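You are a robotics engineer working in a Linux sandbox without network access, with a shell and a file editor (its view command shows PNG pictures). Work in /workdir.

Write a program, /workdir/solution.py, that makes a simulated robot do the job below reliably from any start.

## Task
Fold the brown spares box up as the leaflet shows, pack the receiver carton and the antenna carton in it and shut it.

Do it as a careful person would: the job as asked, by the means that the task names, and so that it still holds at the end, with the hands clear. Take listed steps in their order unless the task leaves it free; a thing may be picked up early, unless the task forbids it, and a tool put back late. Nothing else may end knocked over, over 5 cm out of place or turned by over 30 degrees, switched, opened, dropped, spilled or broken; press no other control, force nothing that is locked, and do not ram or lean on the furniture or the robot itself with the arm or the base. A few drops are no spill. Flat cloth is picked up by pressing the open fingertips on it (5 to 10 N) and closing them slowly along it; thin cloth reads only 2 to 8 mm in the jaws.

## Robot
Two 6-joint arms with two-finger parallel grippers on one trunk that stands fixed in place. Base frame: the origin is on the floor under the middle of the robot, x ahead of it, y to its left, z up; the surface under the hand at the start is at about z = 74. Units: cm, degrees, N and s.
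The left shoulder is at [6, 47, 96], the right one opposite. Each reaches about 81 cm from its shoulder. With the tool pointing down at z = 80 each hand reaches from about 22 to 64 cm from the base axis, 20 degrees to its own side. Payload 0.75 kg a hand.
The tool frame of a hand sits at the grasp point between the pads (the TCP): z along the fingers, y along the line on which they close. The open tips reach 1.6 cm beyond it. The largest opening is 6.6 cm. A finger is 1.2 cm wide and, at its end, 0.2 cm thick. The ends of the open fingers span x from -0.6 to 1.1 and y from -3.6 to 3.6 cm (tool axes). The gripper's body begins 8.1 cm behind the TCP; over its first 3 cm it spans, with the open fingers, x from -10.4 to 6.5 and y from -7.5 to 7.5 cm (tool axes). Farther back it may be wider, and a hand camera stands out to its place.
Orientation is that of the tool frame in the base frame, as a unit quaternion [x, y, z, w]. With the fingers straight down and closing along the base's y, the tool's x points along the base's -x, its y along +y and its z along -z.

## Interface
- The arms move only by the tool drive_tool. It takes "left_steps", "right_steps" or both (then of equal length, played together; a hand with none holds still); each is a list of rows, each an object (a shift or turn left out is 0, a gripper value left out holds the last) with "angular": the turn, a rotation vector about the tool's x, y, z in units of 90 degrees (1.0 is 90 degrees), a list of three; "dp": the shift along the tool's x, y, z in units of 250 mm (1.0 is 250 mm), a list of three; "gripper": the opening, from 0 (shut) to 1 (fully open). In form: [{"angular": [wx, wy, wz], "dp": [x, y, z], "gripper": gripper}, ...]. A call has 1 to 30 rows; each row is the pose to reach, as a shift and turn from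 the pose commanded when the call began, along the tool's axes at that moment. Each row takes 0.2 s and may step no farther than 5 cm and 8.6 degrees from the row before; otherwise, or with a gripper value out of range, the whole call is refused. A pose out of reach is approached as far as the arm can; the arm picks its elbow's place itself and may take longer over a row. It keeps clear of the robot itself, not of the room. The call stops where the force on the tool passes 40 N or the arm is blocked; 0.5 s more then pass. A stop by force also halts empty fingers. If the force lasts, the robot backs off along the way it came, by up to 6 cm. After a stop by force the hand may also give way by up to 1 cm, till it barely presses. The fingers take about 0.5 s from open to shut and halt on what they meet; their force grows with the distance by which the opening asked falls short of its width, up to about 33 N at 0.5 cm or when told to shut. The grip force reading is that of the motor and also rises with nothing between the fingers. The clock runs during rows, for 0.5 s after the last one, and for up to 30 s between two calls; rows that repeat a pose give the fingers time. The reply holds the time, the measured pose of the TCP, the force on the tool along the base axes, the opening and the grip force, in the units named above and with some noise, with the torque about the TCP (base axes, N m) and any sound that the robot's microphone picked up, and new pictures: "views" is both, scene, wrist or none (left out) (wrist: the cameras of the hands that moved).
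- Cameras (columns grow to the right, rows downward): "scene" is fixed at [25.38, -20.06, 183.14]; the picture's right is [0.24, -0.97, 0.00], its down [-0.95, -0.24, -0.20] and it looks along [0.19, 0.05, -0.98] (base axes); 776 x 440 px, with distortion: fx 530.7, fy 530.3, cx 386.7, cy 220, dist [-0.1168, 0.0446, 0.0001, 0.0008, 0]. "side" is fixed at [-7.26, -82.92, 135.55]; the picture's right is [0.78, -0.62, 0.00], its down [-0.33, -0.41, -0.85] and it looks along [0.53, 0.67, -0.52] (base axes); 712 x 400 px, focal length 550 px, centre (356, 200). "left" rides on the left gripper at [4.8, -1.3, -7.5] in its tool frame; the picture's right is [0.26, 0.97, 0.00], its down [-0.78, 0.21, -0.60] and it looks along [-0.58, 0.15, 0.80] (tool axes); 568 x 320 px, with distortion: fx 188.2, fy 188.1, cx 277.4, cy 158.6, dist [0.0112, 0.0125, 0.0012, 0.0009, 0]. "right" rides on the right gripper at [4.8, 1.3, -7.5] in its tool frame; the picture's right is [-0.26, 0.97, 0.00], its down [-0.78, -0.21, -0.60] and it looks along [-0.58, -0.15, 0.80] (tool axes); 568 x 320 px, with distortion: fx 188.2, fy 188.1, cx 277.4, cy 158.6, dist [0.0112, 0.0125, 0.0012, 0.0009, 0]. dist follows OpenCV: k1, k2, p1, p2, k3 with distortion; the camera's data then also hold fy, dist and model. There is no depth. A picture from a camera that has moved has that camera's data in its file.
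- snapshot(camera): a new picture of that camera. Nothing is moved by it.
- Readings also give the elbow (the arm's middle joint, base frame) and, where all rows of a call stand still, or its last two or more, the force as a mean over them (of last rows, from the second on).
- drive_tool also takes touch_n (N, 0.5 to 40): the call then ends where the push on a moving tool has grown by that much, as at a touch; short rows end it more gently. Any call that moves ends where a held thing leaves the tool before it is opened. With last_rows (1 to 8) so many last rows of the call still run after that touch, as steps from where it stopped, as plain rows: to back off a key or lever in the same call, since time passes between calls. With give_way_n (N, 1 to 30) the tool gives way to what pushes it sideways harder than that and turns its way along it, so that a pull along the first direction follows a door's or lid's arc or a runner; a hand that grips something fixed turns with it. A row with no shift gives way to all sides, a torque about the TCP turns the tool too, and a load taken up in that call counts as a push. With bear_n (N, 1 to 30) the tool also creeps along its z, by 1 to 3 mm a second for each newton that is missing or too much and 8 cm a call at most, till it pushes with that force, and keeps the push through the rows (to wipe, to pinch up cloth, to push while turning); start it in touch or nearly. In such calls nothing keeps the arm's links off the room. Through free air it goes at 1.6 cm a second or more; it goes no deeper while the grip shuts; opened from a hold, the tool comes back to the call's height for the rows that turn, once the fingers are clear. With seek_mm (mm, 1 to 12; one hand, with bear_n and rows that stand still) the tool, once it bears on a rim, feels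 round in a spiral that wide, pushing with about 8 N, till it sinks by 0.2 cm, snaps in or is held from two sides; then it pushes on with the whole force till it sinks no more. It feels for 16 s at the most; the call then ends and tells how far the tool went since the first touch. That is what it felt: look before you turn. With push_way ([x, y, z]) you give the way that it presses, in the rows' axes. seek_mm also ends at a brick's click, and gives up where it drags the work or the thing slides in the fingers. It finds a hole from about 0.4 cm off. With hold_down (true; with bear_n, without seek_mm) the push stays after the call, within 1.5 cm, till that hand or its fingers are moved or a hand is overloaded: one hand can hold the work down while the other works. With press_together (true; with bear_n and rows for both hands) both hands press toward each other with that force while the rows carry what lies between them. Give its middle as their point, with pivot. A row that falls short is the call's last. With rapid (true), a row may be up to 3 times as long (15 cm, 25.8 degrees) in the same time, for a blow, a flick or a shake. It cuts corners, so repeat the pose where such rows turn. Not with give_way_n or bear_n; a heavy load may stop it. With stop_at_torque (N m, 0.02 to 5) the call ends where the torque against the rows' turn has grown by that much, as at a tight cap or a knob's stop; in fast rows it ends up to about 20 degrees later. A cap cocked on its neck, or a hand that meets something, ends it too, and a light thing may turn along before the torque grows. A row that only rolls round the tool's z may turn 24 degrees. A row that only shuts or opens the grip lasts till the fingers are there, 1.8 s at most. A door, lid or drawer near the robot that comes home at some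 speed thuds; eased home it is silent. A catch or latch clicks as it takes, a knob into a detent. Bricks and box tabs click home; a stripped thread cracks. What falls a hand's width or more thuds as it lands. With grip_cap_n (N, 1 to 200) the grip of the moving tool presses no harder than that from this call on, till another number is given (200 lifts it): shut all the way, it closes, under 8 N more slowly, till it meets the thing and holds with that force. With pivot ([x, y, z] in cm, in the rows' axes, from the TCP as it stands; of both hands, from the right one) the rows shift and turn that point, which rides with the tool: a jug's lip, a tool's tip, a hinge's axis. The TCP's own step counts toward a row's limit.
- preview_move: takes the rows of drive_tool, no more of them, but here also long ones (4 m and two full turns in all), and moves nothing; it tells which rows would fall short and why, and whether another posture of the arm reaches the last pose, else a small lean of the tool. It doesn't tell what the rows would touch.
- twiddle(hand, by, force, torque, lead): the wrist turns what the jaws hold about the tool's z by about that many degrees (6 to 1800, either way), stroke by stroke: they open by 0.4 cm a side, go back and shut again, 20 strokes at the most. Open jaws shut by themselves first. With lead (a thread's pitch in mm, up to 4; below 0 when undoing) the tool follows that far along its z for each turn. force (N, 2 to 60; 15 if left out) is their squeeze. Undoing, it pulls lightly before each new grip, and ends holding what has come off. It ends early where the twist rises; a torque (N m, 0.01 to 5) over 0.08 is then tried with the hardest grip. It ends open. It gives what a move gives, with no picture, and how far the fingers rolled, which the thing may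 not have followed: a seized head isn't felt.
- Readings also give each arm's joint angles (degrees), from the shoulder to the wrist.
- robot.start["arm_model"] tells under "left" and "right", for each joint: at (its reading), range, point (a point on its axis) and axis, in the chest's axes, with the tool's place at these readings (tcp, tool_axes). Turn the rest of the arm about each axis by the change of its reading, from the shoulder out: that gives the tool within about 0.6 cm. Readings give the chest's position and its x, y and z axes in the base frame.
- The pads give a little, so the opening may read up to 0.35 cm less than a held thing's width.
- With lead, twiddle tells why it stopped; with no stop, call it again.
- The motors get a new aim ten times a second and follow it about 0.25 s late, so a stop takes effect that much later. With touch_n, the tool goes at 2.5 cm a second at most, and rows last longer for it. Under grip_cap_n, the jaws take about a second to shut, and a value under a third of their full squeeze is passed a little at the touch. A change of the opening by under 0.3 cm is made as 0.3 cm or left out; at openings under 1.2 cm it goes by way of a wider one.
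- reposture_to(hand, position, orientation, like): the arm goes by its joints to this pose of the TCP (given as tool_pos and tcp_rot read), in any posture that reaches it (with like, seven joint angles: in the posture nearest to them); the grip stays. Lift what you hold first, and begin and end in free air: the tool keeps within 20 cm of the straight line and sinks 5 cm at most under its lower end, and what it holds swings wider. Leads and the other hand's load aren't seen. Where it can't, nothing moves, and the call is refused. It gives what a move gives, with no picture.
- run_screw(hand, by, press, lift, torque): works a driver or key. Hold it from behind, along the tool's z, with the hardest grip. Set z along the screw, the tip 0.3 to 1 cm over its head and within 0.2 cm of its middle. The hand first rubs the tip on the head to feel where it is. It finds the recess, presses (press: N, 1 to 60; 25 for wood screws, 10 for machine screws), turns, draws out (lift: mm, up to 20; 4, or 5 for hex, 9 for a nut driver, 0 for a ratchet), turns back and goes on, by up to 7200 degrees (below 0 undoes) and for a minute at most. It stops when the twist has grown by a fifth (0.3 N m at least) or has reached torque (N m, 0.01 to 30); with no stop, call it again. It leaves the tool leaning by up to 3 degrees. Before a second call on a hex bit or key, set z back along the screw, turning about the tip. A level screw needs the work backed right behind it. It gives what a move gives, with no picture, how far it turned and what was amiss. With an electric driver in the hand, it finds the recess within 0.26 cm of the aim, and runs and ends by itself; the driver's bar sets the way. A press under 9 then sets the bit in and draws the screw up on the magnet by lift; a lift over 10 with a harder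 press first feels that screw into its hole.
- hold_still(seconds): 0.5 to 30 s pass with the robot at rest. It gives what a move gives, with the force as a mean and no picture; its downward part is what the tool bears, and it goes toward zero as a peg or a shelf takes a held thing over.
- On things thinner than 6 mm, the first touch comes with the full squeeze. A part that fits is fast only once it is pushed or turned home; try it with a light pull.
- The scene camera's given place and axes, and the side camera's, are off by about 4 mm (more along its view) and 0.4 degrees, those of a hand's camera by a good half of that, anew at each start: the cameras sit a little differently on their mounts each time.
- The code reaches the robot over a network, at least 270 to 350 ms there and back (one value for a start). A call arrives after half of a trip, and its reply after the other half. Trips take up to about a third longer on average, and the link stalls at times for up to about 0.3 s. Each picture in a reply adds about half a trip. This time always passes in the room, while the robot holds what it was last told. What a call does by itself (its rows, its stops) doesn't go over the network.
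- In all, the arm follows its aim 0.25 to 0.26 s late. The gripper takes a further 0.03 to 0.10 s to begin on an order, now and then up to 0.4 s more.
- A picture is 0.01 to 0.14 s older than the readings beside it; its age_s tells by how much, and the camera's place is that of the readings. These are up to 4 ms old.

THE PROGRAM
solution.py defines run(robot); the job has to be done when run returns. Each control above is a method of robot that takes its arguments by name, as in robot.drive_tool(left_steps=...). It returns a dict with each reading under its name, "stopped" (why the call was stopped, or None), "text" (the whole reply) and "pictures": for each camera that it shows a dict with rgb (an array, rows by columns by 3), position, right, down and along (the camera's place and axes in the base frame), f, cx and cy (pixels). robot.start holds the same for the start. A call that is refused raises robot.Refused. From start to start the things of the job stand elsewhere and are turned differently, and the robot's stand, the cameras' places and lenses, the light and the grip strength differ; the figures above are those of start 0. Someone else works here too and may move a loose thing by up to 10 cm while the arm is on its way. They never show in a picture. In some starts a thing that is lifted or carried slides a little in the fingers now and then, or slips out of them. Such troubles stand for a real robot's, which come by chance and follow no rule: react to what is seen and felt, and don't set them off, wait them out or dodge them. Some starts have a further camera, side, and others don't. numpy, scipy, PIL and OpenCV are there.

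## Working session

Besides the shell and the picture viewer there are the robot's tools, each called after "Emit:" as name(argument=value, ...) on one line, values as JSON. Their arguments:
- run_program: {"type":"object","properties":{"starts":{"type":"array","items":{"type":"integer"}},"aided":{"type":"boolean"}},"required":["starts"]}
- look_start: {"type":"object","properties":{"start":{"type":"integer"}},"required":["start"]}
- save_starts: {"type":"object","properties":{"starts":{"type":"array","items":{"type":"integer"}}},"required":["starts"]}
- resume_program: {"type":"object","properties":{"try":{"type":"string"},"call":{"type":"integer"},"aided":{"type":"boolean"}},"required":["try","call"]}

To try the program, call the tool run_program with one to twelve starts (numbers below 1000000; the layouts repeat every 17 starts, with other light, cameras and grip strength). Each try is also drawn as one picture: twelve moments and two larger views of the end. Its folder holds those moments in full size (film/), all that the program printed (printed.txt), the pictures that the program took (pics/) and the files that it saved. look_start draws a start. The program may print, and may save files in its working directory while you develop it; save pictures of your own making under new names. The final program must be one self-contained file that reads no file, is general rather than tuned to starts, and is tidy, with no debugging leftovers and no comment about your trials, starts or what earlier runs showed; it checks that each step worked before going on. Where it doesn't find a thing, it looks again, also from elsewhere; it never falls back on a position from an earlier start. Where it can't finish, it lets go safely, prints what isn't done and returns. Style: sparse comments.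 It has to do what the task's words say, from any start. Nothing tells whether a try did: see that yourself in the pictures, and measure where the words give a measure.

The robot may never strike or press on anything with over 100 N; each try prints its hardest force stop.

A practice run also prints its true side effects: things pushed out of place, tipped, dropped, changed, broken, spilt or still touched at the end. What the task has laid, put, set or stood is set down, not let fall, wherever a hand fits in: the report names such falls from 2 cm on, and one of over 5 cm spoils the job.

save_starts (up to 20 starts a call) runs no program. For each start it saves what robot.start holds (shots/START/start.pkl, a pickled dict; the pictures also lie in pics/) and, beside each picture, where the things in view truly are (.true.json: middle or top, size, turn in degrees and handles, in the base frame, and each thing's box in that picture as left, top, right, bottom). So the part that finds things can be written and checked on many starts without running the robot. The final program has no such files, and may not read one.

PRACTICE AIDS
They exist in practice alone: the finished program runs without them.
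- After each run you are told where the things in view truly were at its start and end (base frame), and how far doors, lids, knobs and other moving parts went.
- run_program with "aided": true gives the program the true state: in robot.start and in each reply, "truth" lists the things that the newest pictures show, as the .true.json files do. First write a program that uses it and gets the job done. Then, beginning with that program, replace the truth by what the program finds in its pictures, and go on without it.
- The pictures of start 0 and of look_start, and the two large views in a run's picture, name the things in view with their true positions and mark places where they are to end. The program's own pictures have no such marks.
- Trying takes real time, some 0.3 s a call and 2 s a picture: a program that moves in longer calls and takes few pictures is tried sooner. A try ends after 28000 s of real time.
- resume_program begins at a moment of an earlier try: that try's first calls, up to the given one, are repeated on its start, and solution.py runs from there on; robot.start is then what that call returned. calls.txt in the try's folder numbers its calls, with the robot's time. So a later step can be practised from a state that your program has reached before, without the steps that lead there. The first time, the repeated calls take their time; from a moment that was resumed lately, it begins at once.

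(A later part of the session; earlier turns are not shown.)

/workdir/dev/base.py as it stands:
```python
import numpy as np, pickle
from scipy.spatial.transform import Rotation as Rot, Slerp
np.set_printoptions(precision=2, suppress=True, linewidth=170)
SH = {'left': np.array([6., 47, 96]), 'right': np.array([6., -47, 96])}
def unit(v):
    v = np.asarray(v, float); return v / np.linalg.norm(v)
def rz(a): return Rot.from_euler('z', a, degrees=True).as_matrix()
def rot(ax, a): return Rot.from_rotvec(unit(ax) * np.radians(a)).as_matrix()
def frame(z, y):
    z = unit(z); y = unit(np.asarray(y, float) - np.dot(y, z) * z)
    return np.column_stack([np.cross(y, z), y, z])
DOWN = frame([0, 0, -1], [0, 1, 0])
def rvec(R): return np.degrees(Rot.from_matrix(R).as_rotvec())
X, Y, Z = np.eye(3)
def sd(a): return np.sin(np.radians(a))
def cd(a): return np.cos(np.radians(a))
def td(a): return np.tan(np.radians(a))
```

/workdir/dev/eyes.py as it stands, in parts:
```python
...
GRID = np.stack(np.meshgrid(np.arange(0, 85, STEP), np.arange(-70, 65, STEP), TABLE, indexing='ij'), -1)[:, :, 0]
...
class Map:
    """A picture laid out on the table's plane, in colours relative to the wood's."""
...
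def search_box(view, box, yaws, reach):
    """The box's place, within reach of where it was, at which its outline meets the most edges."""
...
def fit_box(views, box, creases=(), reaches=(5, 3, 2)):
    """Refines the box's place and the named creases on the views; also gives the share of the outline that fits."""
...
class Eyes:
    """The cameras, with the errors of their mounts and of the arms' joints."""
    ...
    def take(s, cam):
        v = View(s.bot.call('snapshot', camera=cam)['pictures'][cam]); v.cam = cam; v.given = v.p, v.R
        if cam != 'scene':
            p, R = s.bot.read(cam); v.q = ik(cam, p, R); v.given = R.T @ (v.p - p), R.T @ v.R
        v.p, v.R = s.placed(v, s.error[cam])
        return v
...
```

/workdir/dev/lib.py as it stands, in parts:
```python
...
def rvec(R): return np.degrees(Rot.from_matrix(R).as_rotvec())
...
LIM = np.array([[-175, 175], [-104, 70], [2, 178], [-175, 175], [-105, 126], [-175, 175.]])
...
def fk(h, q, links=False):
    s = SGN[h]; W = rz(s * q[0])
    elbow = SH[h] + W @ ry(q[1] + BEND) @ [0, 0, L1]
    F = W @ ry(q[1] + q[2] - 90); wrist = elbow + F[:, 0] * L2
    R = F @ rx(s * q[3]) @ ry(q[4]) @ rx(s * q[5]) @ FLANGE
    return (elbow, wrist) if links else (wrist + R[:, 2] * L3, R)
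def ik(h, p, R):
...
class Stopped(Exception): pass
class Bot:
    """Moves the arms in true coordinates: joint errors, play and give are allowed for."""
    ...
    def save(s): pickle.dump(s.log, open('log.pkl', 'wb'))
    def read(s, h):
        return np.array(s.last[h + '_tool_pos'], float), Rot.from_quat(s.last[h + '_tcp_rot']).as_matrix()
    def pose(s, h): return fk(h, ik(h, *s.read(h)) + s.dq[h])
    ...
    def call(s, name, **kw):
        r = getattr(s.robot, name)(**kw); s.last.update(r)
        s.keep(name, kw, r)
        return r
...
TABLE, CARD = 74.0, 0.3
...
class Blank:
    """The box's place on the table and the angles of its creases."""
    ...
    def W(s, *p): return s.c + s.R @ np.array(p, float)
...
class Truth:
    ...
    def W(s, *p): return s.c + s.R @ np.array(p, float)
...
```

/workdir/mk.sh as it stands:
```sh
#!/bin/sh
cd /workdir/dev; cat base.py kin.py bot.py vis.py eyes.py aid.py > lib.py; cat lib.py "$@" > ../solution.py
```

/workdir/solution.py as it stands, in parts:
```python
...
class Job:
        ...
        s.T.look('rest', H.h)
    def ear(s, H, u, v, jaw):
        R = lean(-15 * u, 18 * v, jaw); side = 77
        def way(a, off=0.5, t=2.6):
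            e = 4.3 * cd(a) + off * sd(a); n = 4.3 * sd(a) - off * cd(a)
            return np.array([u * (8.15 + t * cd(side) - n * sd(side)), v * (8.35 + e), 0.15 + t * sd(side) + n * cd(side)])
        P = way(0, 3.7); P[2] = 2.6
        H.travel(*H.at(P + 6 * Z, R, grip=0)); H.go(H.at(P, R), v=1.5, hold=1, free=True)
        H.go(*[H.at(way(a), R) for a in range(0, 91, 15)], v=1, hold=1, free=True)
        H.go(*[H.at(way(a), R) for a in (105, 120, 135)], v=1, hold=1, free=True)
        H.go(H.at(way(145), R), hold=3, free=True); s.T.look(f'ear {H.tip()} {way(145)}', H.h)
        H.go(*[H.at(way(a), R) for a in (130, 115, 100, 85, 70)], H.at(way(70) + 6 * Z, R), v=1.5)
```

View /workdir/a.png

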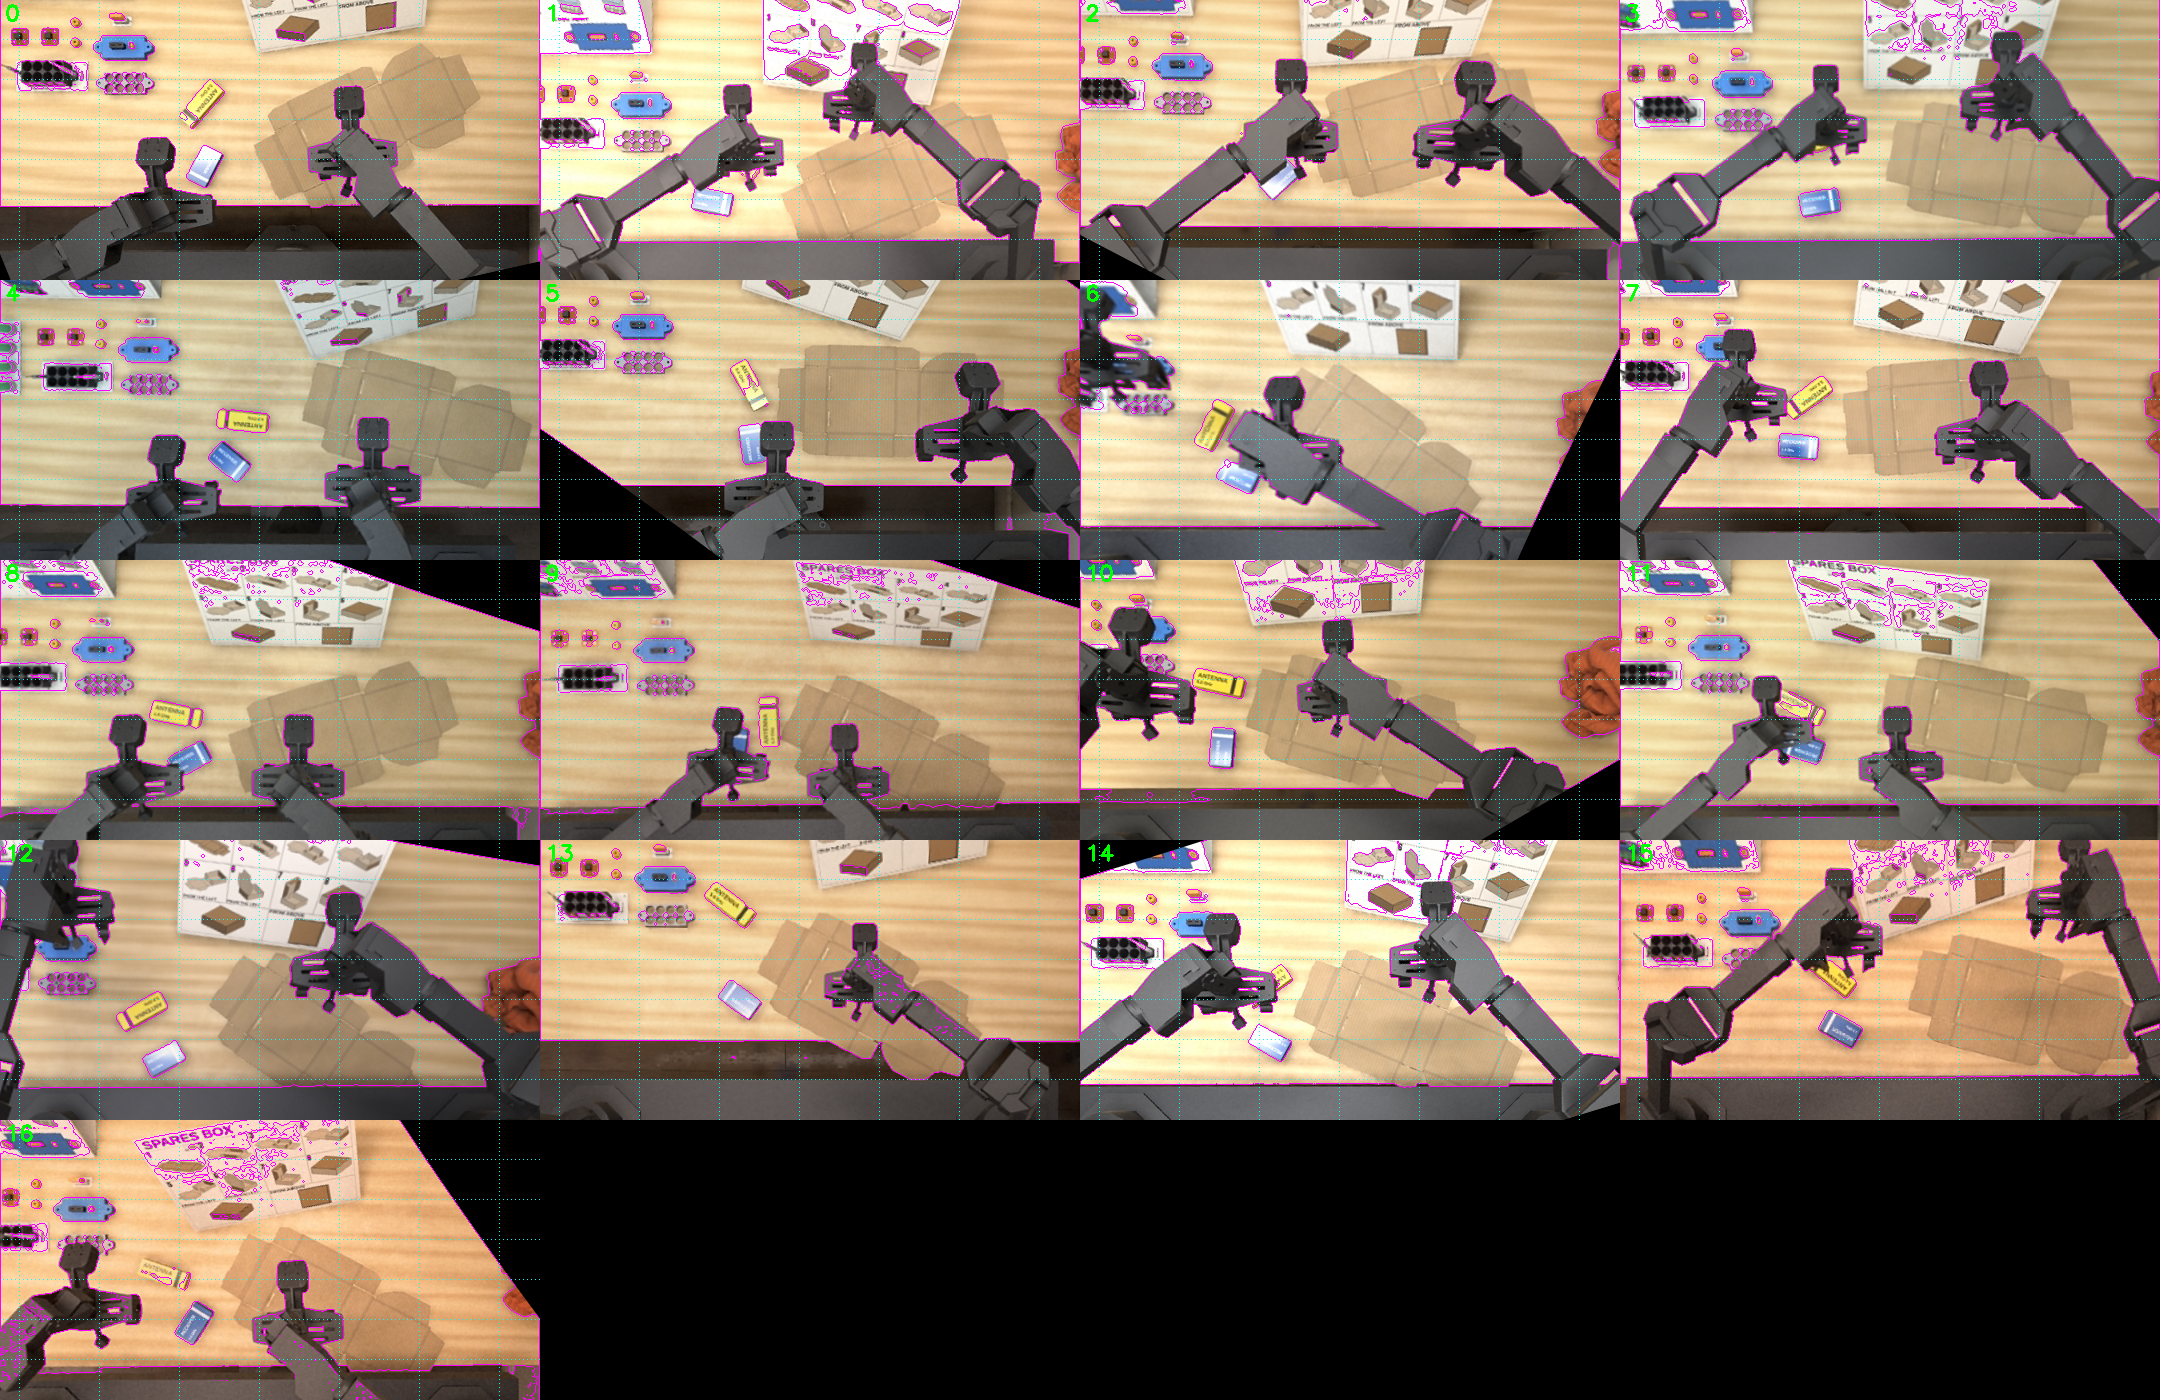

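```bash
cd /workdir
cat > dev/aid.py <<'EOF'
SHORT = {'right side': ('side', 1), 'left side': ('side', -1), 'right front ear': ('ear', 1, -1), 'right back ear': ('ear', 1, 1), 'left front ear': ('ear', -1, -1), 'left back ear': ('ear', -1, 1),
         'front wall': 'front', 'wall top': 'top', 'inner wall': 'inner', 'back wall': 'back', 'lid': 'lid', 'right lid wing': ('wing', 1), 'left lid wing': ('wing', -1), 'lid flap': 'flap'}
def nick(k): return k[:3] if isinstance(k, str) else k[0][0].upper() + 'NF'[k[1] < 0] + ('' if len(k) < 3 else 'bf'[k[2] < 0])
def true_state(r):
    T = {t['name']: t for t in r.get('truth', [])}
    return T.get('brown spares box'), {SHORT[n[17:]]: t['now'] for n, t in T.items() if 'now' in t and n[17:] in SHORT}, T
def tell(J, tag=''):
    b, f, _ = true_state(J.B.last); J.box.fold.update(f)
    print(f'[{len(J.B.log)-1}]', tag, '|', *((*b['centre'][:2], b['yaw'] % 360, f"t{b['tilt']}" if b['tilt'] else '') if b else ()), ' '.join(f'{nick(k)}={a:.0f}' for k, a in f.items() if abs(a) > 1.5))
def peek(J, cam, tag=''):
    J.B.call('snapshot', camera=cam); tell(J, tag)
def stash(J):
    J.B.log[-1][2]['state'] = pickle.dumps((J.B.cmd, J.B.aim, J.B.dq, J.B.side, J.eyes.error, vars(J.box), J.edge))
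def unstash(J, run, i):
    L = pickle.load(open(glob.glob(f'/workdir/runs/{run}*/log.pkl')[0], 'rb'))
    J.B.cmd, J.B.aim, J.B.dq, J.B.side, J.eyes.error, b, J.edge = pickle.loads(L[i][2]['state']); J.box = Blank(**b)
EOF
cat > dev/hand.py <<'EOF'
OPEN = 6.6
def lean(ax, ay, jaw): return frame([-td(ax), -td(ay), -1], [jaw[0], jaw[1], 0])
def reachable(h, p, R, spare=1.0):
    q = ik(h, p, R)
    return np.linalg.norm(p - 20 * R[:, 2] - SH[h]) < 58.5 - spare and np.all((q > LIM[:, 0] + 4) & (q < LIM[:, 1] - 4))
class Hand:
    """One hand, with places given for a fingertip (k: -1 or 1, 0 between them) in the box's frame."""
    def __init__(s, job, h): s.job, s.B, s.h = job, job.B, h
    @property
    def w(s): return s.B.last[s.h + '_grip_width']
    def tip(s, k=0):
        p, R = s.B.pose(s.h); box = s.job.box
        return box.R.T @ (p + R @ [0.4, k * s.w / 2, 1.6] - box.c)
    def at(s, P, R, k=0, w=None, grip=None, F=(0, 0, 0), box=None, **o):
        box = box or s.job.box; R = box.R @ R
        if grip is not None: o['g'] = grip / OPEN
        if w is None: w = s.w if grip is None else grip
        return box.W(*P) - R @ [0.4, k * w / 2, 1.6], R, {**o, 'F': box.R @ np.array(F, float)}
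    def go(s, *way, **kw): return s.B.go(**{s.h: list(way)}, **kw)
    def travel(s, p, R, o={}, z=88):
        p0, R0, _ = s.B.aim[s.h]; up = lambda p: np.append(p[:2], max(p[2], z))
        qa, qb = ik(s.h, up(p0), R0), ik(s.h, up(p), R)
        n = int(max(np.linalg.norm(up(p) - up(p0)) / 6, np.abs(qb - qa).max() / 10)) + 1
        way = [(up(p0), R0)] + [fk(s.h, qa + (qb - qa) * i / n) for i in range(1, n + 1)]
        way = [(up(a), b) for a, b in way]
        way[-1] += (o,)
        s.go(*way, (p, R), hold=2, free=True)
    def land(s, P, R, k=0, force=2):
        s.go(s.at(np.add(P, 1.0 * Z), R, k), v=1, hold=2, free=True)
        s.go(s.at(np.add(P, 0.6 * Z), R, k), v=.2, hold=2, free=True)
        s.go(s.at(np.add(P, -0.3 * Z), R, k), v=.4, hold=1)
        s.B.aim[s.h] = s.B.pose(s.h) + (-3 * Z,)
        s.go(s.at(s.tip(k), R, k, F=-force * Z), hold=1)
    def hold(s, P, R, w=1.5, force=15):
        s.travel(*s.at(np.add(P, 8 * Z), R, grip=w)); s.land(P, R, force=force)
    def lift(s, dz=2):
        p, R = s.B.pose(s.h); s.go((p, R), (p + dz * Z, s.B.aim[s.h][1]), v=1)
    def park(s): s.travel(np.array([28, 42 if s.h == 'left' else -46, 102.]), DOWN if s.h == 'left' else DOWN)
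EOF
cat > dev/st.py <<'EOF'
WORK_Y = -8
class Job:
    def __init__(s, robot):
        s.B = Bot(robot); s.eyes = Eyes(s.B); s.L, s.R = Hand(s, 'left'), Hand(s, 'right')
        s.box = Blank(40, -12, 180); s.edge = 23
    def find_blank(s):
        s.L.park(); s.R.park(); v = s.eyes.take('scene')
        s.box, score = search_box(v, s.box, np.arange(0, 360, 3), 45)
        s.box, share = fit_box([v], s.box); s.edge = table_edge(Map(v))
        tell(s, f'found {s.box.x:.2f} {s.box.y:.2f} {s.box.yaw:.1f} {score:.2f} {share:.2f} edge {s.edge}')
    def look(s, tag='', cams=('scene',)):
        views = [s.eyes.take(c) for c in cams]; s.box.fold.update(true_state(s.B.last)[1])
        b, score = search_box(views[0], s.box, s.box.yaw + np.arange(-12, 13, 3), 12)
        s.box, share = fit_box(views, b)
        tell(s, f'{tag} {s.box.x:.2f} {s.box.y:.2f} {s.box.yaw:.1f} {score:.2f} {share:.2f}'); stash(s)
    def calibrate(s, hands):
        views = [s.eyes.take('scene')]
        for H in hands:
            for jaw, x, y in (((1, 0), 0, 10), ((0, -1), 4, 12), ((-1, 0), 0, 4)):
                for ax, ay, z in ((-22, 0, 10), (22, -22, 15), (0, 25, 12)):
                    if H is s.L: ay -= 15
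                    for k in np.arange(0, 1.01, 0.1):
                        p, R, o = H.at((x, y - 12 * (H is s.L), z), lean(ax, ay, jaw), grip=OPEN)
                        p[:2] += k * 20 * unit(SH[H.h][:2] + [20, 0] - p[:2]); p[0] = max(p[0], 31)
                        if reachable(H.h, p, R):
                            H.travel(p, R, o, z=90); views.append(s.eyes.take(H.h)); break
            H.park()
        s.box = s.eyes.calibrate(views, s.box)
        tell(s, f'{s.box.x:.2f} {s.box.y:.2f} {s.box.yaw:.1f}'); stash(s)
    def slide(s, x, y):
        H = s.R; R = lean(0, 10, (0, -1)); H.hold((0, 3, CARD), R, 1.5, 8)
        P = H.tip(); s.box.x, s.box.y = x, y
        H.go(H.at(P, R, F=-8 * Z), v=1.2, hold=2); H.lift(); H.park(); s.look('slid')
    def square(s, x, y):
        grips = [(s.L, (0, -11.5, CARD), lean(0, -25, (0, -1))), (s.R, (0, 19, CARD), lean(0, 10, (0, -1)))]
        for H, P, R in grips: H.hold(P, R, 1.5, 7)
        b = s.box; steps = [Blank(b.x, b.y, a) for a in np.linspace(b.yaw, 180, 8)] + [Blank(x, y, 180)]
        s.B.go(**{H.h: [H.at(H.tip(), R, F=-7 * Z, box=b, n=2 if b is not steps[-1] else 10) for b in steps] for H, P, R in grips}, hold=2)
        s.box = Blank(x, y, 180, b.fold)
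        for H, P, R in grips: H.lift(); H.park()
        s.look('square')
    def pinch(s, H, edge, out, jaw, span, top=42):
        out = np.array([*out, 0.]); k = np.sign(np.dot(out[:2], jaw)); axis = np.cross(out, Z)
        ori = lambda f: rot(axis, f) @ lean(0, 0, jaw); f = -2.3
        w = min(span + 0.9, OPEN); P = np.array([*edge, CARD]) - (w - 0.4) * out; N = -15 * Z
        H.travel(*H.at(P + 7 * Z, ori(f), -k, grip=w)); H.land(P, ori(f), -k, 15)
        peek(s, H.h, f'landed {H.tip(-k) - P} {H.tip(k)}')
        P = H.tip(-k)
        H.go(H.at(P, ori(f), -k, w - 0.4, grip=w - 1.4, F=N), hold=4, grip_cap_n=11)
        peek(s, H.h, f'squeeze {H.tip(-k)} {H.w} {s.B.last[H.h + "_grasp_force"]}')
        if H.w < w - 1.1: H.lift(); raise Stopped('missed')
        for a in np.linspace(0, top, 5)[1:]:
            P[2] = H.tip(-k)[2]; H.go(H.at(P, ori(f + a), -k, F=N), w=3)
        peek(s, H.h, f' rolled {H.tip(-k)} {H.w}')
        P = H.tip(-k)
        H.go(H.at(P, ori(f + a), -k, F=-3 * Z, n=3), H.at(P + 0.6 * Z, ori(f + a), -k, grip=OPEN, n=2), hold=1, grip_cap_n=200)
        H.go(H.at(P + 3 * Z - out, ori(f + a - 10), -k), H.at(P + 7 * Z, ori(0), -k), v=1.5)
    def side(s, u):
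        H = s.R; jaw = (-1, 0); k = -u; R = lean(0, 15, jaw); y = 3.5
        s.L.hold((0, -6, CARD), lean(0, -35, (1, 0)), force=18)
        def way(a):
            r = 5.7 if a < 90 else 4.4; drop = 1.3 * (a < 90)
            return (u * (8.15 + r * cd(a) + .15 * sd(a)), y, 0.15 + r * sd(a) - .15 * cd(a) - drop)
        H.travel(*H.at((u * 14.6, y, 7), R, k, grip=4))
        H.go(H.at((u * 14.6, y, 0.6), R, k), v=1.5, hold=2, free=True)
        H.go(H.at(way(17), R, k, F=-3 * u * X), v=.5, hold=1)
        H.go(*[H.at(way(a), R, k, F=-3 * u * X) for a in (30, 45, 60)], v=.6, hold=1); peek(s, H.h, f'carry {H.tip(k)}')
        for a in (90, 120): H.go(H.at(way(a - 10), R, k), H.at(way(a), R, k), v=1, hold=1, free=True)
        for a in (132, 132): H.go(H.at(way(a), R, k), hold=2, free=True)
        peek(s, H.h, f'over {H.tip(k)}')
        H.go(*[H.at(way(a), R, k) for a in (120, 105, 90)], H.at((u * 10.7, y, 4.8), R, k), H.at((u * 10.7, y, 8), R, k), v=1.5)
        s.L.lift(); s.L.park(); H.park(); s.look('rest')
def table_edge(M):
    bare = np.mean((M.warm & (M.lum > -0.4))[:, 80:-80], 1)
    return GRID[np.argmax(bare > 0.35), 0, 0]
EOF
cat > dev/e8.py <<'EOF'
def run(robot):
    J = Job(robot); L, R = J.L, J.R
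    try:
        J.find_blank(); J.calibrate([R, L])
        J.slide(max(J.edge + 9, min(J.box.x - 2, 35)), WORK_Y)
        J.square(max(39, J.edge + 15.5), WORK_Y)
        J.pinch(R, (13.85, 4), (1, 0), (1, 0), 5.7); R.park(); J.look()
        J.side(1)
        J.slide(max(34, J.edge + 10), WORK_Y)
        J.pinch(R, (-13.85, 4), (-1, 0), (1, 0), 5.7); R.park(); J.look()
        J.side(-1)
    finally:
        J.B.save()
EOF
sed -i 's/^import numpy as np, pickle/import numpy as np, pickle, glob/' dev/base.py
sed -i 's/eyes.py aid.py/eyes.py hand.py aid.py/' mk.sh; ./mk.sh st.py e8.py; python3 -c "import solution"
```

```text
(no output)
```

Emit:
run_program(starts=[10], aided=true)

```text
start 10: the program ran to its end; ended at 426 s after 172 calls; force stops 0; side effects: none; picture: runs/017_start10/film.png
truly, at the start (base frame, cm): brown spares box middle [40.5, 1.8, 74.1], turned 164.0 degrees; receiver carton middle [33.3, 29.1, 74.8], turned -5.0 degrees; brown spares box inside top [40.5, 1.6, 74.3], turned 164.0 degrees; antenna carton middle [49.5, 30.0, 74.8], turned -103.0 degrees; brown spares box back wall middle [37.4, -9.3, 74.1], turned to -0.0 degrees (shut 90.0, open 0.0); brown spares box right back ear middle [26.9, -6.0, 74.1], turned to 0.0 degrees (shut 90.0, open 0.0); brown spares box right side middle [29.9, 4.8, 74.1], turned to -0.0 degrees (shut 90.0, open 0.0); brown spares box left back ear middle [48.0, -12.1, 74.1], turned to 0.0 degrees (shut 90.0, open 0.0); brown spares box left side middle [51.1, -1.3, 74.1], turned to -0.0 degrees (shut 90.0, open 0.0); brown spares box lid middle [34.3, -19.9, 74.1], turned to 0.0 degrees (shut 90.0, open 0.0); brown spares box right lid wing middle [24.7, -17.5, 74.1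], turned to 0.0 degrees (shut 90.0, open 0.0); brown spares box front wall middle [43.7, 12.8, 74.1], turned to -0.0 degrees (shut 90.0, open 0.0); brown spares box right front ear middle [33.1, 15.6, 74.1], turned to -0.0 degrees (shut 90.0, open 0.0); brown spares box wall top middle [44.6, 15.9, 74.1], turned to -0.0 degrees (shut 90.0, open 0.0); brown spares box left lid wing middle [43.8, -23.0, 74.1], turned to 0.0 degrees (shut 90.0, open 0.0); brown spares box left front ear middle [54.2, 9.5, 74.1], turned to -0.0 degrees (shut 90.0, open 0.0)
truly, at the end (base frame, cm): brown spares box middle [35.3, -8.7, 74.2], turned -180.0 degrees; receiver carton middle [33.3, 29.1, 74.8], turned -5.0 degrees; brown spares box inside top [35.3, -8.9, 74.3], turned -180.0 degrees; antenna carton middle [49.5, 30.0, 74.8], turned -103.0 degrees; brown spares box lid flap middle [35.6, -41.7, 74.2], turned to 0.1 degrees (shut 90.0, open 0.0); brown spares box right lid wing middle [25.6, -31.6, 74.2], turned to 0.4 degrees (shut 90.0, open 0.0); brown spares box lid middle [35.5, -31.2, 74.1], turned to 0.0 degrees (shut 90.0, open 0.0); brown spares box left lid wing middle [45.4, -31.5, 74.2], turned to 0.3 degrees (shut 90.0, open 0.0); brown spares box right back ear middle [26.2, -20.0, 76.8], turned to 0.2 degrees (shut 90.0, open 0.0); orange t-shirt middle [48.4, -67.2, 78.0], its own corners (two of the hem, then the upper outer ends) [[49.3, -55.4, 74.2], [50.2, -68.3, 74.2], [38.0, -57.1, 74.2], [55.4, -59.9, 74.1]], the middle of its top edge [46.0, -80.5, 74.5], 13% lying open; brown spares box back wall middle [35.4, -20.2, 74.1], turned to -0.0 degrees (shut 90.0, open 0.0); grey cell spacer middle [54.0, 48.5, 75.0], turned -90.0 degrees; brown spares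 box left back ear middle [46.4, -19.9, 74.3], turned to 0.2 degrees (shut 90.0, open 0.0); brown spares box inner wall middle [35.2, 9.2, 74.2], turned to -0.0 degrees (shut 90.0, open 0.0); blue pack lid middle [62.7, 48.5, 75.7], turned -90.0 degrees; brown spares box right side middle [26.2, -8.7, 76.8], turned to 68.7 degrees (shut 90.0, open 0.0)
truly, parts that move: brown spares box back wall turns from 90 (shut) to 0 (open) degrees: -0 at the start, -0.1 to 0.2 on the way, -0 at the end; brown spares box right back ear turns from 90 (shut) to 0 (open) degrees: 0 at the start, 0 to 0.2 on the way, 0.2 at the end; brown spares box right side turns from 90 (shut) to 0 (open) degrees: -0 at the start, -0 to 126.8 on the way, 68.7 at the end; brown spares box left back ear turns from 90 (shut) to 0 (open) degrees: 0 at the start, 0 to 0.2 on the way, 0.2 at the end; brown spares box left side turns from 90 (shut) to 0 (open) degrees: -0 at the start, -0 to 12.2 on the way, 1.9 at the end; brown spares box lid turns from 90 (shut) to 0 (open) degrees: 0 at the start, -0.1 to 0.1 on the way, 0 at the end; brown spares box right lid wing turns from 90 (shut) to 0 (open) degrees: 0 at the start, 0 to 0.4 on the way, 0.4 at the end; brown spares box front wall turns from 90 (shut) to 0 (open) degrees: -0 at the start, -0 to 0.2 on the way, 0.1 at the end
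[3] found 39.78 1.65 164.1 0.75 0.85 edge 23.0 | 40.5 1.8 164.0  
calibrated
  [239, 121, 141, 106, 93, 77, 90, 77, 83, 83, 72, 122, 82, 128, 97, 79, 101, 117, 142]
  0.88
  [ 0.13 -0.01  0.16  0.24  0.09  0.05]
  [ 0.1  -0.16 -0.06 -0.31 -0.07  0.03  0.39 -0.35  0.59 -0.96 -0.74 -2.37]
  [-0.17  0.07 -0.01 -0.11 -0.02 -0.02  1.58  0.57 -0.69 -4.18  0.75 -0.73]
[49] 40.42 1.72 164.0 | 40.5 1.8 164.0  
[59] slid 36.16 -5.69 165.0 0.59 0.66 | 36.3 -5.7 165.0  
[77] square 39.38 -7.97 177.2 0.90 0.94 | 39.5 -7.9 177.0  
[84] landed [ 0.03  0.08 -0.07] [14.23  4.05 -0.04] | 39.5 -7.9 177.0  
[86] squeeze [7.76 4.07 0.25] 6.08 10.9 | 39.4 -7.9 177.0  
[91]  rolled [8.31 4.   0.39] 5.36 | 39.4 -7.9 177.0  SN=43
[96]  39.35 -7.84 177.1 0.72 0.75 | 39.5 -7.8 177.0  
[108] carry [12.44  3.38  3.29] | 39.7 -7.8 178.0  SN=36
[113] over [5.13 3.32 3.62] | 40.0 -7.7 179.0  SN=127
[120] rest 39.90 -7.76 179.0 0.71 0.85 | 40.0 -7.7 179.0  
[129] slid 35.19 -8.32 180.7 0.67 0.79 | 35.3 -8.3 181.0  SN=69
[136] landed [ 0.08  0.12 -0.1 ] [-14.1    4.14  -0.08] | 35.3 -8.3 181.0  SN=69
[138] squeeze [-7.54  4.11  0.21] 6.24 10.4 | 35.3 -8.3 181.0  SN=69
[143]  rolled [-7.77  4.2   0.35] 5.18 | 35.2 -8.3 180.0  SF=2 SN=69
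[148]  35.16 -8.44 180.4 0.70 0.78 | 35.3 -8.4 180.0  SN=69
[160] carry [-10.4    3.43   3.02] | 35.3 -8.7 180.0  SF=2 SN=69
[165] over [-5.06  3.64  3.47] | 35.3 -8.7 180.0  SF=2 SN=69
[172] rest 35.25 -8.72 180.4 0.73 0.77 | 35.3 -8.7 180.0  SN=69
```

```bash
cd /workdir; cat > dev/fl.py <<'EOF'
import sys,glob; sys.path.insert(0,'/workdir/dev')
from lib import *
L=pickle.load(open(sorted(glob.glob('/workdir/runs/%s*/log.pkl'%sys.argv[1]))[0],'rb'))
h=sys.argv[2]; a,b=int(sys.argv[3]),int(sys.argv[4])
for i,(n,ar,r,cmd,aim,dq) in enumerate(L):
    if not a<=i<=b or h+'_tool_pos' not in r or n=='snapshot': continue
    q=ik(h,np.array(r[h+'_tool_pos']),Rot.from_quat(r[h+'_tcp_rot']).as_matrix()); p,R=fk(h,q+dq[h]); w=r[h+'_grip_width']
    t=[p+R@[.4,k*w/2,1.6]-[0,0,74] for k in (-1,1)]
    print(i,'tips',*t,'err',p-aim[h][0],np.round(rvec(R@aim[h][1].T),1),'F',np.round(r.get(h+'_mean force',r[h+'_wrist_force'])),'ask',np.round(aim[h][2]),'w',w,r[h+'_grasp_force'],(r['stopped'] or '')[:200])
EOF
python3 dev/fl.py 017 right 80 93; echo; python3 dev/fl.py 017 right 132 145; python3 dev/fl.py 017 right 103 114
```

```text
80 tips [ 31.71 -11.67   1.28] [ 25.13 -11.38   1.02] err [ 0.16 -0.08 -0.02] [-0.3 -0.   0.2] F [0. 0. 2.] ask [0. 0. 0.] w 6.59 0.1 
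81 tips [ 31.67 -11.71   0.91] [ 25.1  -11.36   0.62] err [ 0.13 -0.1  -0.01] [ 0.1 -0.2 -0.3] F [1. 0. 3.] ask [0. 0. 0.] w 6.59 0.0 
82 tips [ 31.53 -11.67   0.26] [ 24.96 -11.33  -0.02] err [-0.01 -0.07  0.25] [ 0.1 -0.2 -0.2] F [ 1. -3. 10.] ask [0. 0. 0.] w 6.58 0.1 
83 tips [ 31.51 -11.67   0.23] [ 24.97 -11.33  -0.04] err [-0.01  0.01 -0.03] [ 0.2 -0.1 -0.2] F [ 2.  3. 17.] ask [  0.   0. -15.] w 6.56 0.1 
85 tips [ 31.43 -11.66   0.25] [ 25.36 -11.36   0.01] err [-0.03  0.02  0.02] [-0.3  0.1 -0. ] F [-2. -2. 18.] ask [  0.   0. -15.] w 6.08 10.9 
87 tips [ 31.43 -11.65   0.26] [ 25.45 -11.37   1.13] err [-0.06  0.01  0.01] [0.  0.1 0.1] F [-5. -6. 19.] ask [  0.   0. -15.] w 6.05 9.4 
88 tips [ 31.42 -11.64   0.29] [ 25.75 -11.38   2.19] err [-0.07  0.02  0.01] [-0.  -0.2  0.1] F [-4. -6. 19.] ask [  0.   0. -15.] w 5.98 10.2 
89 tips [ 30.99 -11.59   0.31] [ 26.21 -11.38   3.06] err [-0.29  0.07 -0.07] [-0.1  0.7  0.4] F [-6. -7. 19.] ask [  0.   0. -15.] w 5.52 6.8 
90 tips [ 30.88 -11.56   0.39] [ 26.81 -11.38   3.88] err [-0.53  0.11  0.04] [-0.3  0.8  0.5] F [-8. -8. 22.] ask [  0.   0. -15.] w 5.36 7.9 
92 tips [ 30.6  -11.47   0.54] [ 25.59 -11.2    4.8 ] err [-0.23  0.1  -0.45] [-0.1  0.6 -0.2] F [ 8.  5. -4.] ask [0. 0. 0.] w 6.58 0.0 
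93 tips [ 30.69 -11.51   7.1 ] [ 24.11 -11.2    7.17] err [-0.18  0.05 -0.26] [-0.   0.6  0.1] F [ 4.  7. -4.] ask [0. 0. 0.] w 6.58 0.0 

132 tips [ 49.37 -11.94   0.94] [ 42.83 -12.07   1.22] err [-0.05  0.19 -0.09] [-0.2  0.2  0.4] F [1. 1. 2.] ask [0. 0. 0.] w 6.54 0.0 
133 tips [ 49.24 -12.12   0.45] [ 42.7  -12.24   0.73] err [-0.18  0.01 -0.18] [-0.3  0.1  0.4] F [2. 2. 2.] ask [0. 0. 0.] w 6.54 0.1 
134 tips [ 49.34 -12.27  -0.07] [ 42.77 -12.34   0.24] err [-0.08 -0.12  0.21] [-0.   0.4 -0.1] F [-2. -3.  6.] ask [0. 0. 0.] w 6.58 0.7 
135 tips [ 49.34 -12.28  -0.08] [ 42.8  -12.34   0.2 ] err [ 0.02 -0.02 -0.04] [ 0.2  0.1 -0.2] F [ 6.  5. 19.] ask [  0.   0. -15.] w 6.54 0.1 
137 tips [ 49.01 -12.28  -0.06] [ 42.78 -12.34   0.21] err [ 0.   -0.02  0.  ] [ 0.3  0.2 -0.2] F [ 5.  5. 14.] ask [  0.   0. -15.] w 6.24 10.4 
139 tips [ 48.93 -12.3    1.13] [ 42.81 -12.35   0.25] err [-0.02 -0.03  0.03] [ 0.2  0.  -0.2] F [ 6.  6. 11.] ask [  0.   0. -15.] w 6.19 9.1 
140 tips [ 48.03 -12.39   1.92] [ 43.01 -12.42   0.28] err [-0.19 -0.09 -0.14] [ 0.   0.6 -0.4] F [ 2.  4. 12.] ask [  0.   0. -15.] w 5.28 0.0 
141 tips [ 47.55 -12.39   2.88] [ 43.   -12.42   0.31] err [ 0.16 -0.09  0.02] [ 0.2 -0.3 -0.2] F [5. 7. 9.] ask [  0.   0. -15.] w 5.22 0.1 
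142 tips [ 46.99 -12.41   3.67] [ 43.01 -12.42   0.35] err [ 0.19 -0.1   0.04] [ 0.4 -0.  -0.2] F [ 4.  5. 10.] ask [  0.   0. -15.] w 5.18 0.1 
144 tips [ 48.37 -12.81   5.1 ] [ 43.32 -12.79   0.89] err [ 0.3  -0.39 -0.07] [-0.1 -0.1 -1. ] F [-1.  0. -5.] ask [0. 0. 0.] w 6.58 0.0 
145 tips [ 49.88 -12.78   7.61] [ 43.3  -12.76   7.54] err [ 0.28 -0.39  0.22] [ 0.2 -0.6 -0.9] F [-8. -5.  1.] ask [0. 0. 0.] w 6.58 0.0 
103 tips [ 27.43 -17.81  15.26] [ 33.8  -16.26  15.85] err [ 0.3  -0.17 -0.11] [-0.4 -0.2 -0.3] F [-4. -4. -0.] ask [0. 0. 0.] w 6.58 0.0 
104 tips [ 24.93 -10.74   6.72] [ 28.89 -10.95   6.73] err [ 0.32 -0.14 -0.27] [-0.5 -0.1 -0.1] F [1. 0. 3.] ask [0. 0. 0.] w 3.97 0.0 
105 tips [ 24.66 -10.6    0.73] [ 28.63 -10.8    0.73] err [ 0.08 -0.01  0.13] [ 0.   0.  -0.1] F [-1. -1.  6.] ask [0. 0. 0.] w 3.97 0.0 
106 tips [ 25.48 -10.35   0.58] [ 29.47 -10.55   0.58] err [-0.05  0.28  0.2 ] [ 0.2  0.1 -0. ] F [-10.  -7.   8.] ask [ 3. -0.  0.] w 4.0 1.0 
107 tips [ 26.75 -10.58   3.29] [ 30.88 -10.69   3.26] err [-1.21  0.26 -0.42] [-1.   0.5  1.3] F [-11.  -1.  -3.] ask [ 3. -0.  0.] w 4.13 4.3 
109 tips [ 29.8  -10.34   4.59] [ 33.85 -10.47   4.56] err [-1.09  0.62  0.03] [-0.2  0.5  1.1] F [-8. -2.  6.] ask [0. 0. 0.] w 4.05 1.7 
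110 tips [ 33.13 -10.77   4.16] [ 37.15 -10.98   4.17] err [0.01 0.25 0.13] [ 0.2 -0.2 -0.1] F [-8. -2.  4.] ask [0. 0. 0.] w 4.03 0.6 
111 tips [ 34.   -10.86   3.65] [ 38.01 -11.07   3.65] err [0.13 0.19 0.12] [ 0.4 -0.  -0.1] F [-8. -1.  4.] ask [0. 0. 0.] w 4.02 1.6 
112 tips [ 34.05 -10.9    3.62] [ 38.07 -11.11   3.62] err [0.19 0.15 0.09] [ 0.5 -0.1 -0.1] F [-4.  2.  5.] ask [0. 0. 0.] w 4.02 1.8 
114 tips [ 29.13 -11.84   7.44] [ 33.09 -12.08   7.47] err [ 0.6  -1.04 -0.53] [-1.1 -0.4 -0.5] F [ 1. -0. -5.] ask [0. 0. 0.] w 3.97 0.1 
```

```bash
cd /workdir
cat > rs.sh <<'EOF'
#!/bin/sh
# rs.sh RUN CALL files...
cd /workdir; python3 - "$1" "$2" <<'PY'
import sys,glob,pickle
L=pickle.load(open(sorted(glob.glob('/workdir/runs/%s*/log.pkl'%sys.argv[1]))[0],'rb')); i=int(sys.argv[2])
open('/workdir/dev/state.py','w').write(f"STATE = {i}, {L[i][2]['state']!r}, {({k:v for k,v in L[i][2].items() if k.startswith(('left_','right_'))})!r}\n")
PY
shift; shift; ./mk.sh state.py "$@"; python3 -c "import solution"
EOF
chmod +x rs.sh
python3 - <<'EOF'
import re
p='/workdir/dev/aid.py'; s=open(p).read()
s=s[:s.index('def unstash')]+'''def unstash(J):
    i, state, last = STATE; J.B.log *= i + 1; J.B.last.update(last)
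    J.B.cmd, J.B.aim, J.B.dq, J.B.side, J.eyes.error, b, J.edge = pickle.loads(state); J.box = Blank(**b)
'''
open(p,'w').write(s)
p='/workdir/dev/st.py'; s=open(p).read()
s=s.replace("H.go(H.at(P, R, F=-8 * Z), v=1.2, hold=2); H.lift(); H.park(); s.look('slid')",
"for _ in range(2): H.go(H.at(P, R, F=-8 * Z), v=1.2, hold=2, free=True)\n        H.lift(); H.park(); s.look('slid')")
s=s.replace("span, top=42)","span, top=48)").replace("N = -15 * Z\n","N = -17 * Z - 4 * out\n").replace("H.land(P, ori(f), -k, 15)","H.land(P, ori(f), -k, 17)").replace("grip_cap_n=11","grip_cap_n=14")
a=s.index("        H.go(H.at(way(17)"); b=s.index("        peek(s, H.h, f'over")
s=s[:a]+'''        H.go(H.at(way(a0), R, k, F=-6 * u * X), v=.5, hold=2)
        H.go(*[H.at(way(a), R, k, F=-6 * u * X) for a in (30, 45, 60)], v=.6, hold=1); peek(s, H.h, f'carry {H.tip(k)}')
        H.go(H.at(way(80), R, k), H.at(way(90), R, k), H.at(way(105), R, k), v=1, hold=1, free=True)
        s.look(f'mid {H.tip(k)}', (H.h, 'scene'), False)
        H.go(H.at(way(120), R, k), v=1, hold=1, free=True)
        for a in (133, 133): H.go(H.at(way(a), R, k), hold=2, free=True)
        s.B.call('hold_still', seconds=wait)
'''+s[b:]
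s=s.replace("def side(s, u):","def side(s, u, wait):").replace("y = 3.5\n","y = 3; a0 = s.box.fold['side', u]\n")
s=s.replace("def look(s, tag='', cams=('scene',)):","def look(s, tag='', cams=('scene',), wide=True):")
s=s.replace("b, score = search_box(views[0], s.box, s.box.yaw + np.arange(-12, 13, 3), 12)","b, score = search_box(views[0], s.box, s.box.yaw + np.arange(-12, 13, 3), 12) if wide else (s.box, 0)")
s=s.replace("def table_edge",'''    def ear(s, H, u, v, jaw):
        R = lean(-15 * u, 18 * v, jaw); side = s.box.fold['side', u]
        def way(a, off=0.5, t=2.6):
            e = 4.3 * cd(a) + off * sd(a); n = 4.3 * sd(a) - off * cd(a)
            return np.array([u * (8.15 + t * cd(side) - n * sd(side)), v * (8.35 + e), 0.15 + t * sd(side) + n * cd(side)])
        P = way(0, 3.7); P[2] = 2.6
        H.travel(*H.at(P + 6 * Z, R, grip=0)); H.go(H.at(P, R), v=1.5, hold=1, free=True)
        H.go(*[H.at(way(a), R) for a in range(0, 91, 15)], v=1, hold=1, free=True); peek(s, H.h, f'ear {H.tip() - way(90)}')
        H.go(*[H.at(way(a), R) for a in (105, 120, 135)], v=1, hold=1, free=True)
        H.go(H.at(way(150), R), hold=3, free=True); peek(s, H.h, f'ear {H.tip() - way(150)}')
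        H.go(*[H.at(way(a), R) for a in (130, 115, 100, 85, 70)], H.at(way(70) + 6 * Z, R), v=1.5)
def table_edge''')
open(p,'w').write(s)
EOF
cat > dev/e8.py <<'EOF'
def run(robot):
    J = Job(robot); L, R = J.L, J.R; unstash(J)
    try:
        J.pinch(R, (13.85, 4), (1, 0), (1, 0), 5.7); R.park(); J.look()
        J.side(1, 1)
        J.slide(max(34, J.edge + 10), WORK_Y)
        J.pinch(R, (-13.85, 4), (-1, 0), (1, 0), 5.7); R.park(); J.look()
        J.side(-1, 20)
        J.slide(max(38, J.edge + 10), WORK_Y)
        L.hold((0, -12, 0.3), lean(0, -30, (-1, 0)))
        J.ear(R, 1, 1, (-1, 0)); J.ear(R, -1, 1, (-1, 0)); L.lift(); L.park(); R.park(); J.look()
        R.hold((0, 2, 0.3), lean(0, 25, (-1, 0)))
        J.ear(L, 1, -1, (1, 0)); J.ear(L, -1, -1, (1, 0)); R.lift(); L.park(); R.park(); J.look()
    finally:
        J.B.save()
EOF
./rs.sh 017 77 st.py e8.py; sed -n 75,80p runs/017_start10/calls.txt | cut -c1-150
```

```text
75 202.5 s drive_tool
76 206.9 s drive_tool
77 207.2 s snapshot
78 213.5 s drive_tool
79 214.8 s drive_tool
80 217.2 s drive_tool
```

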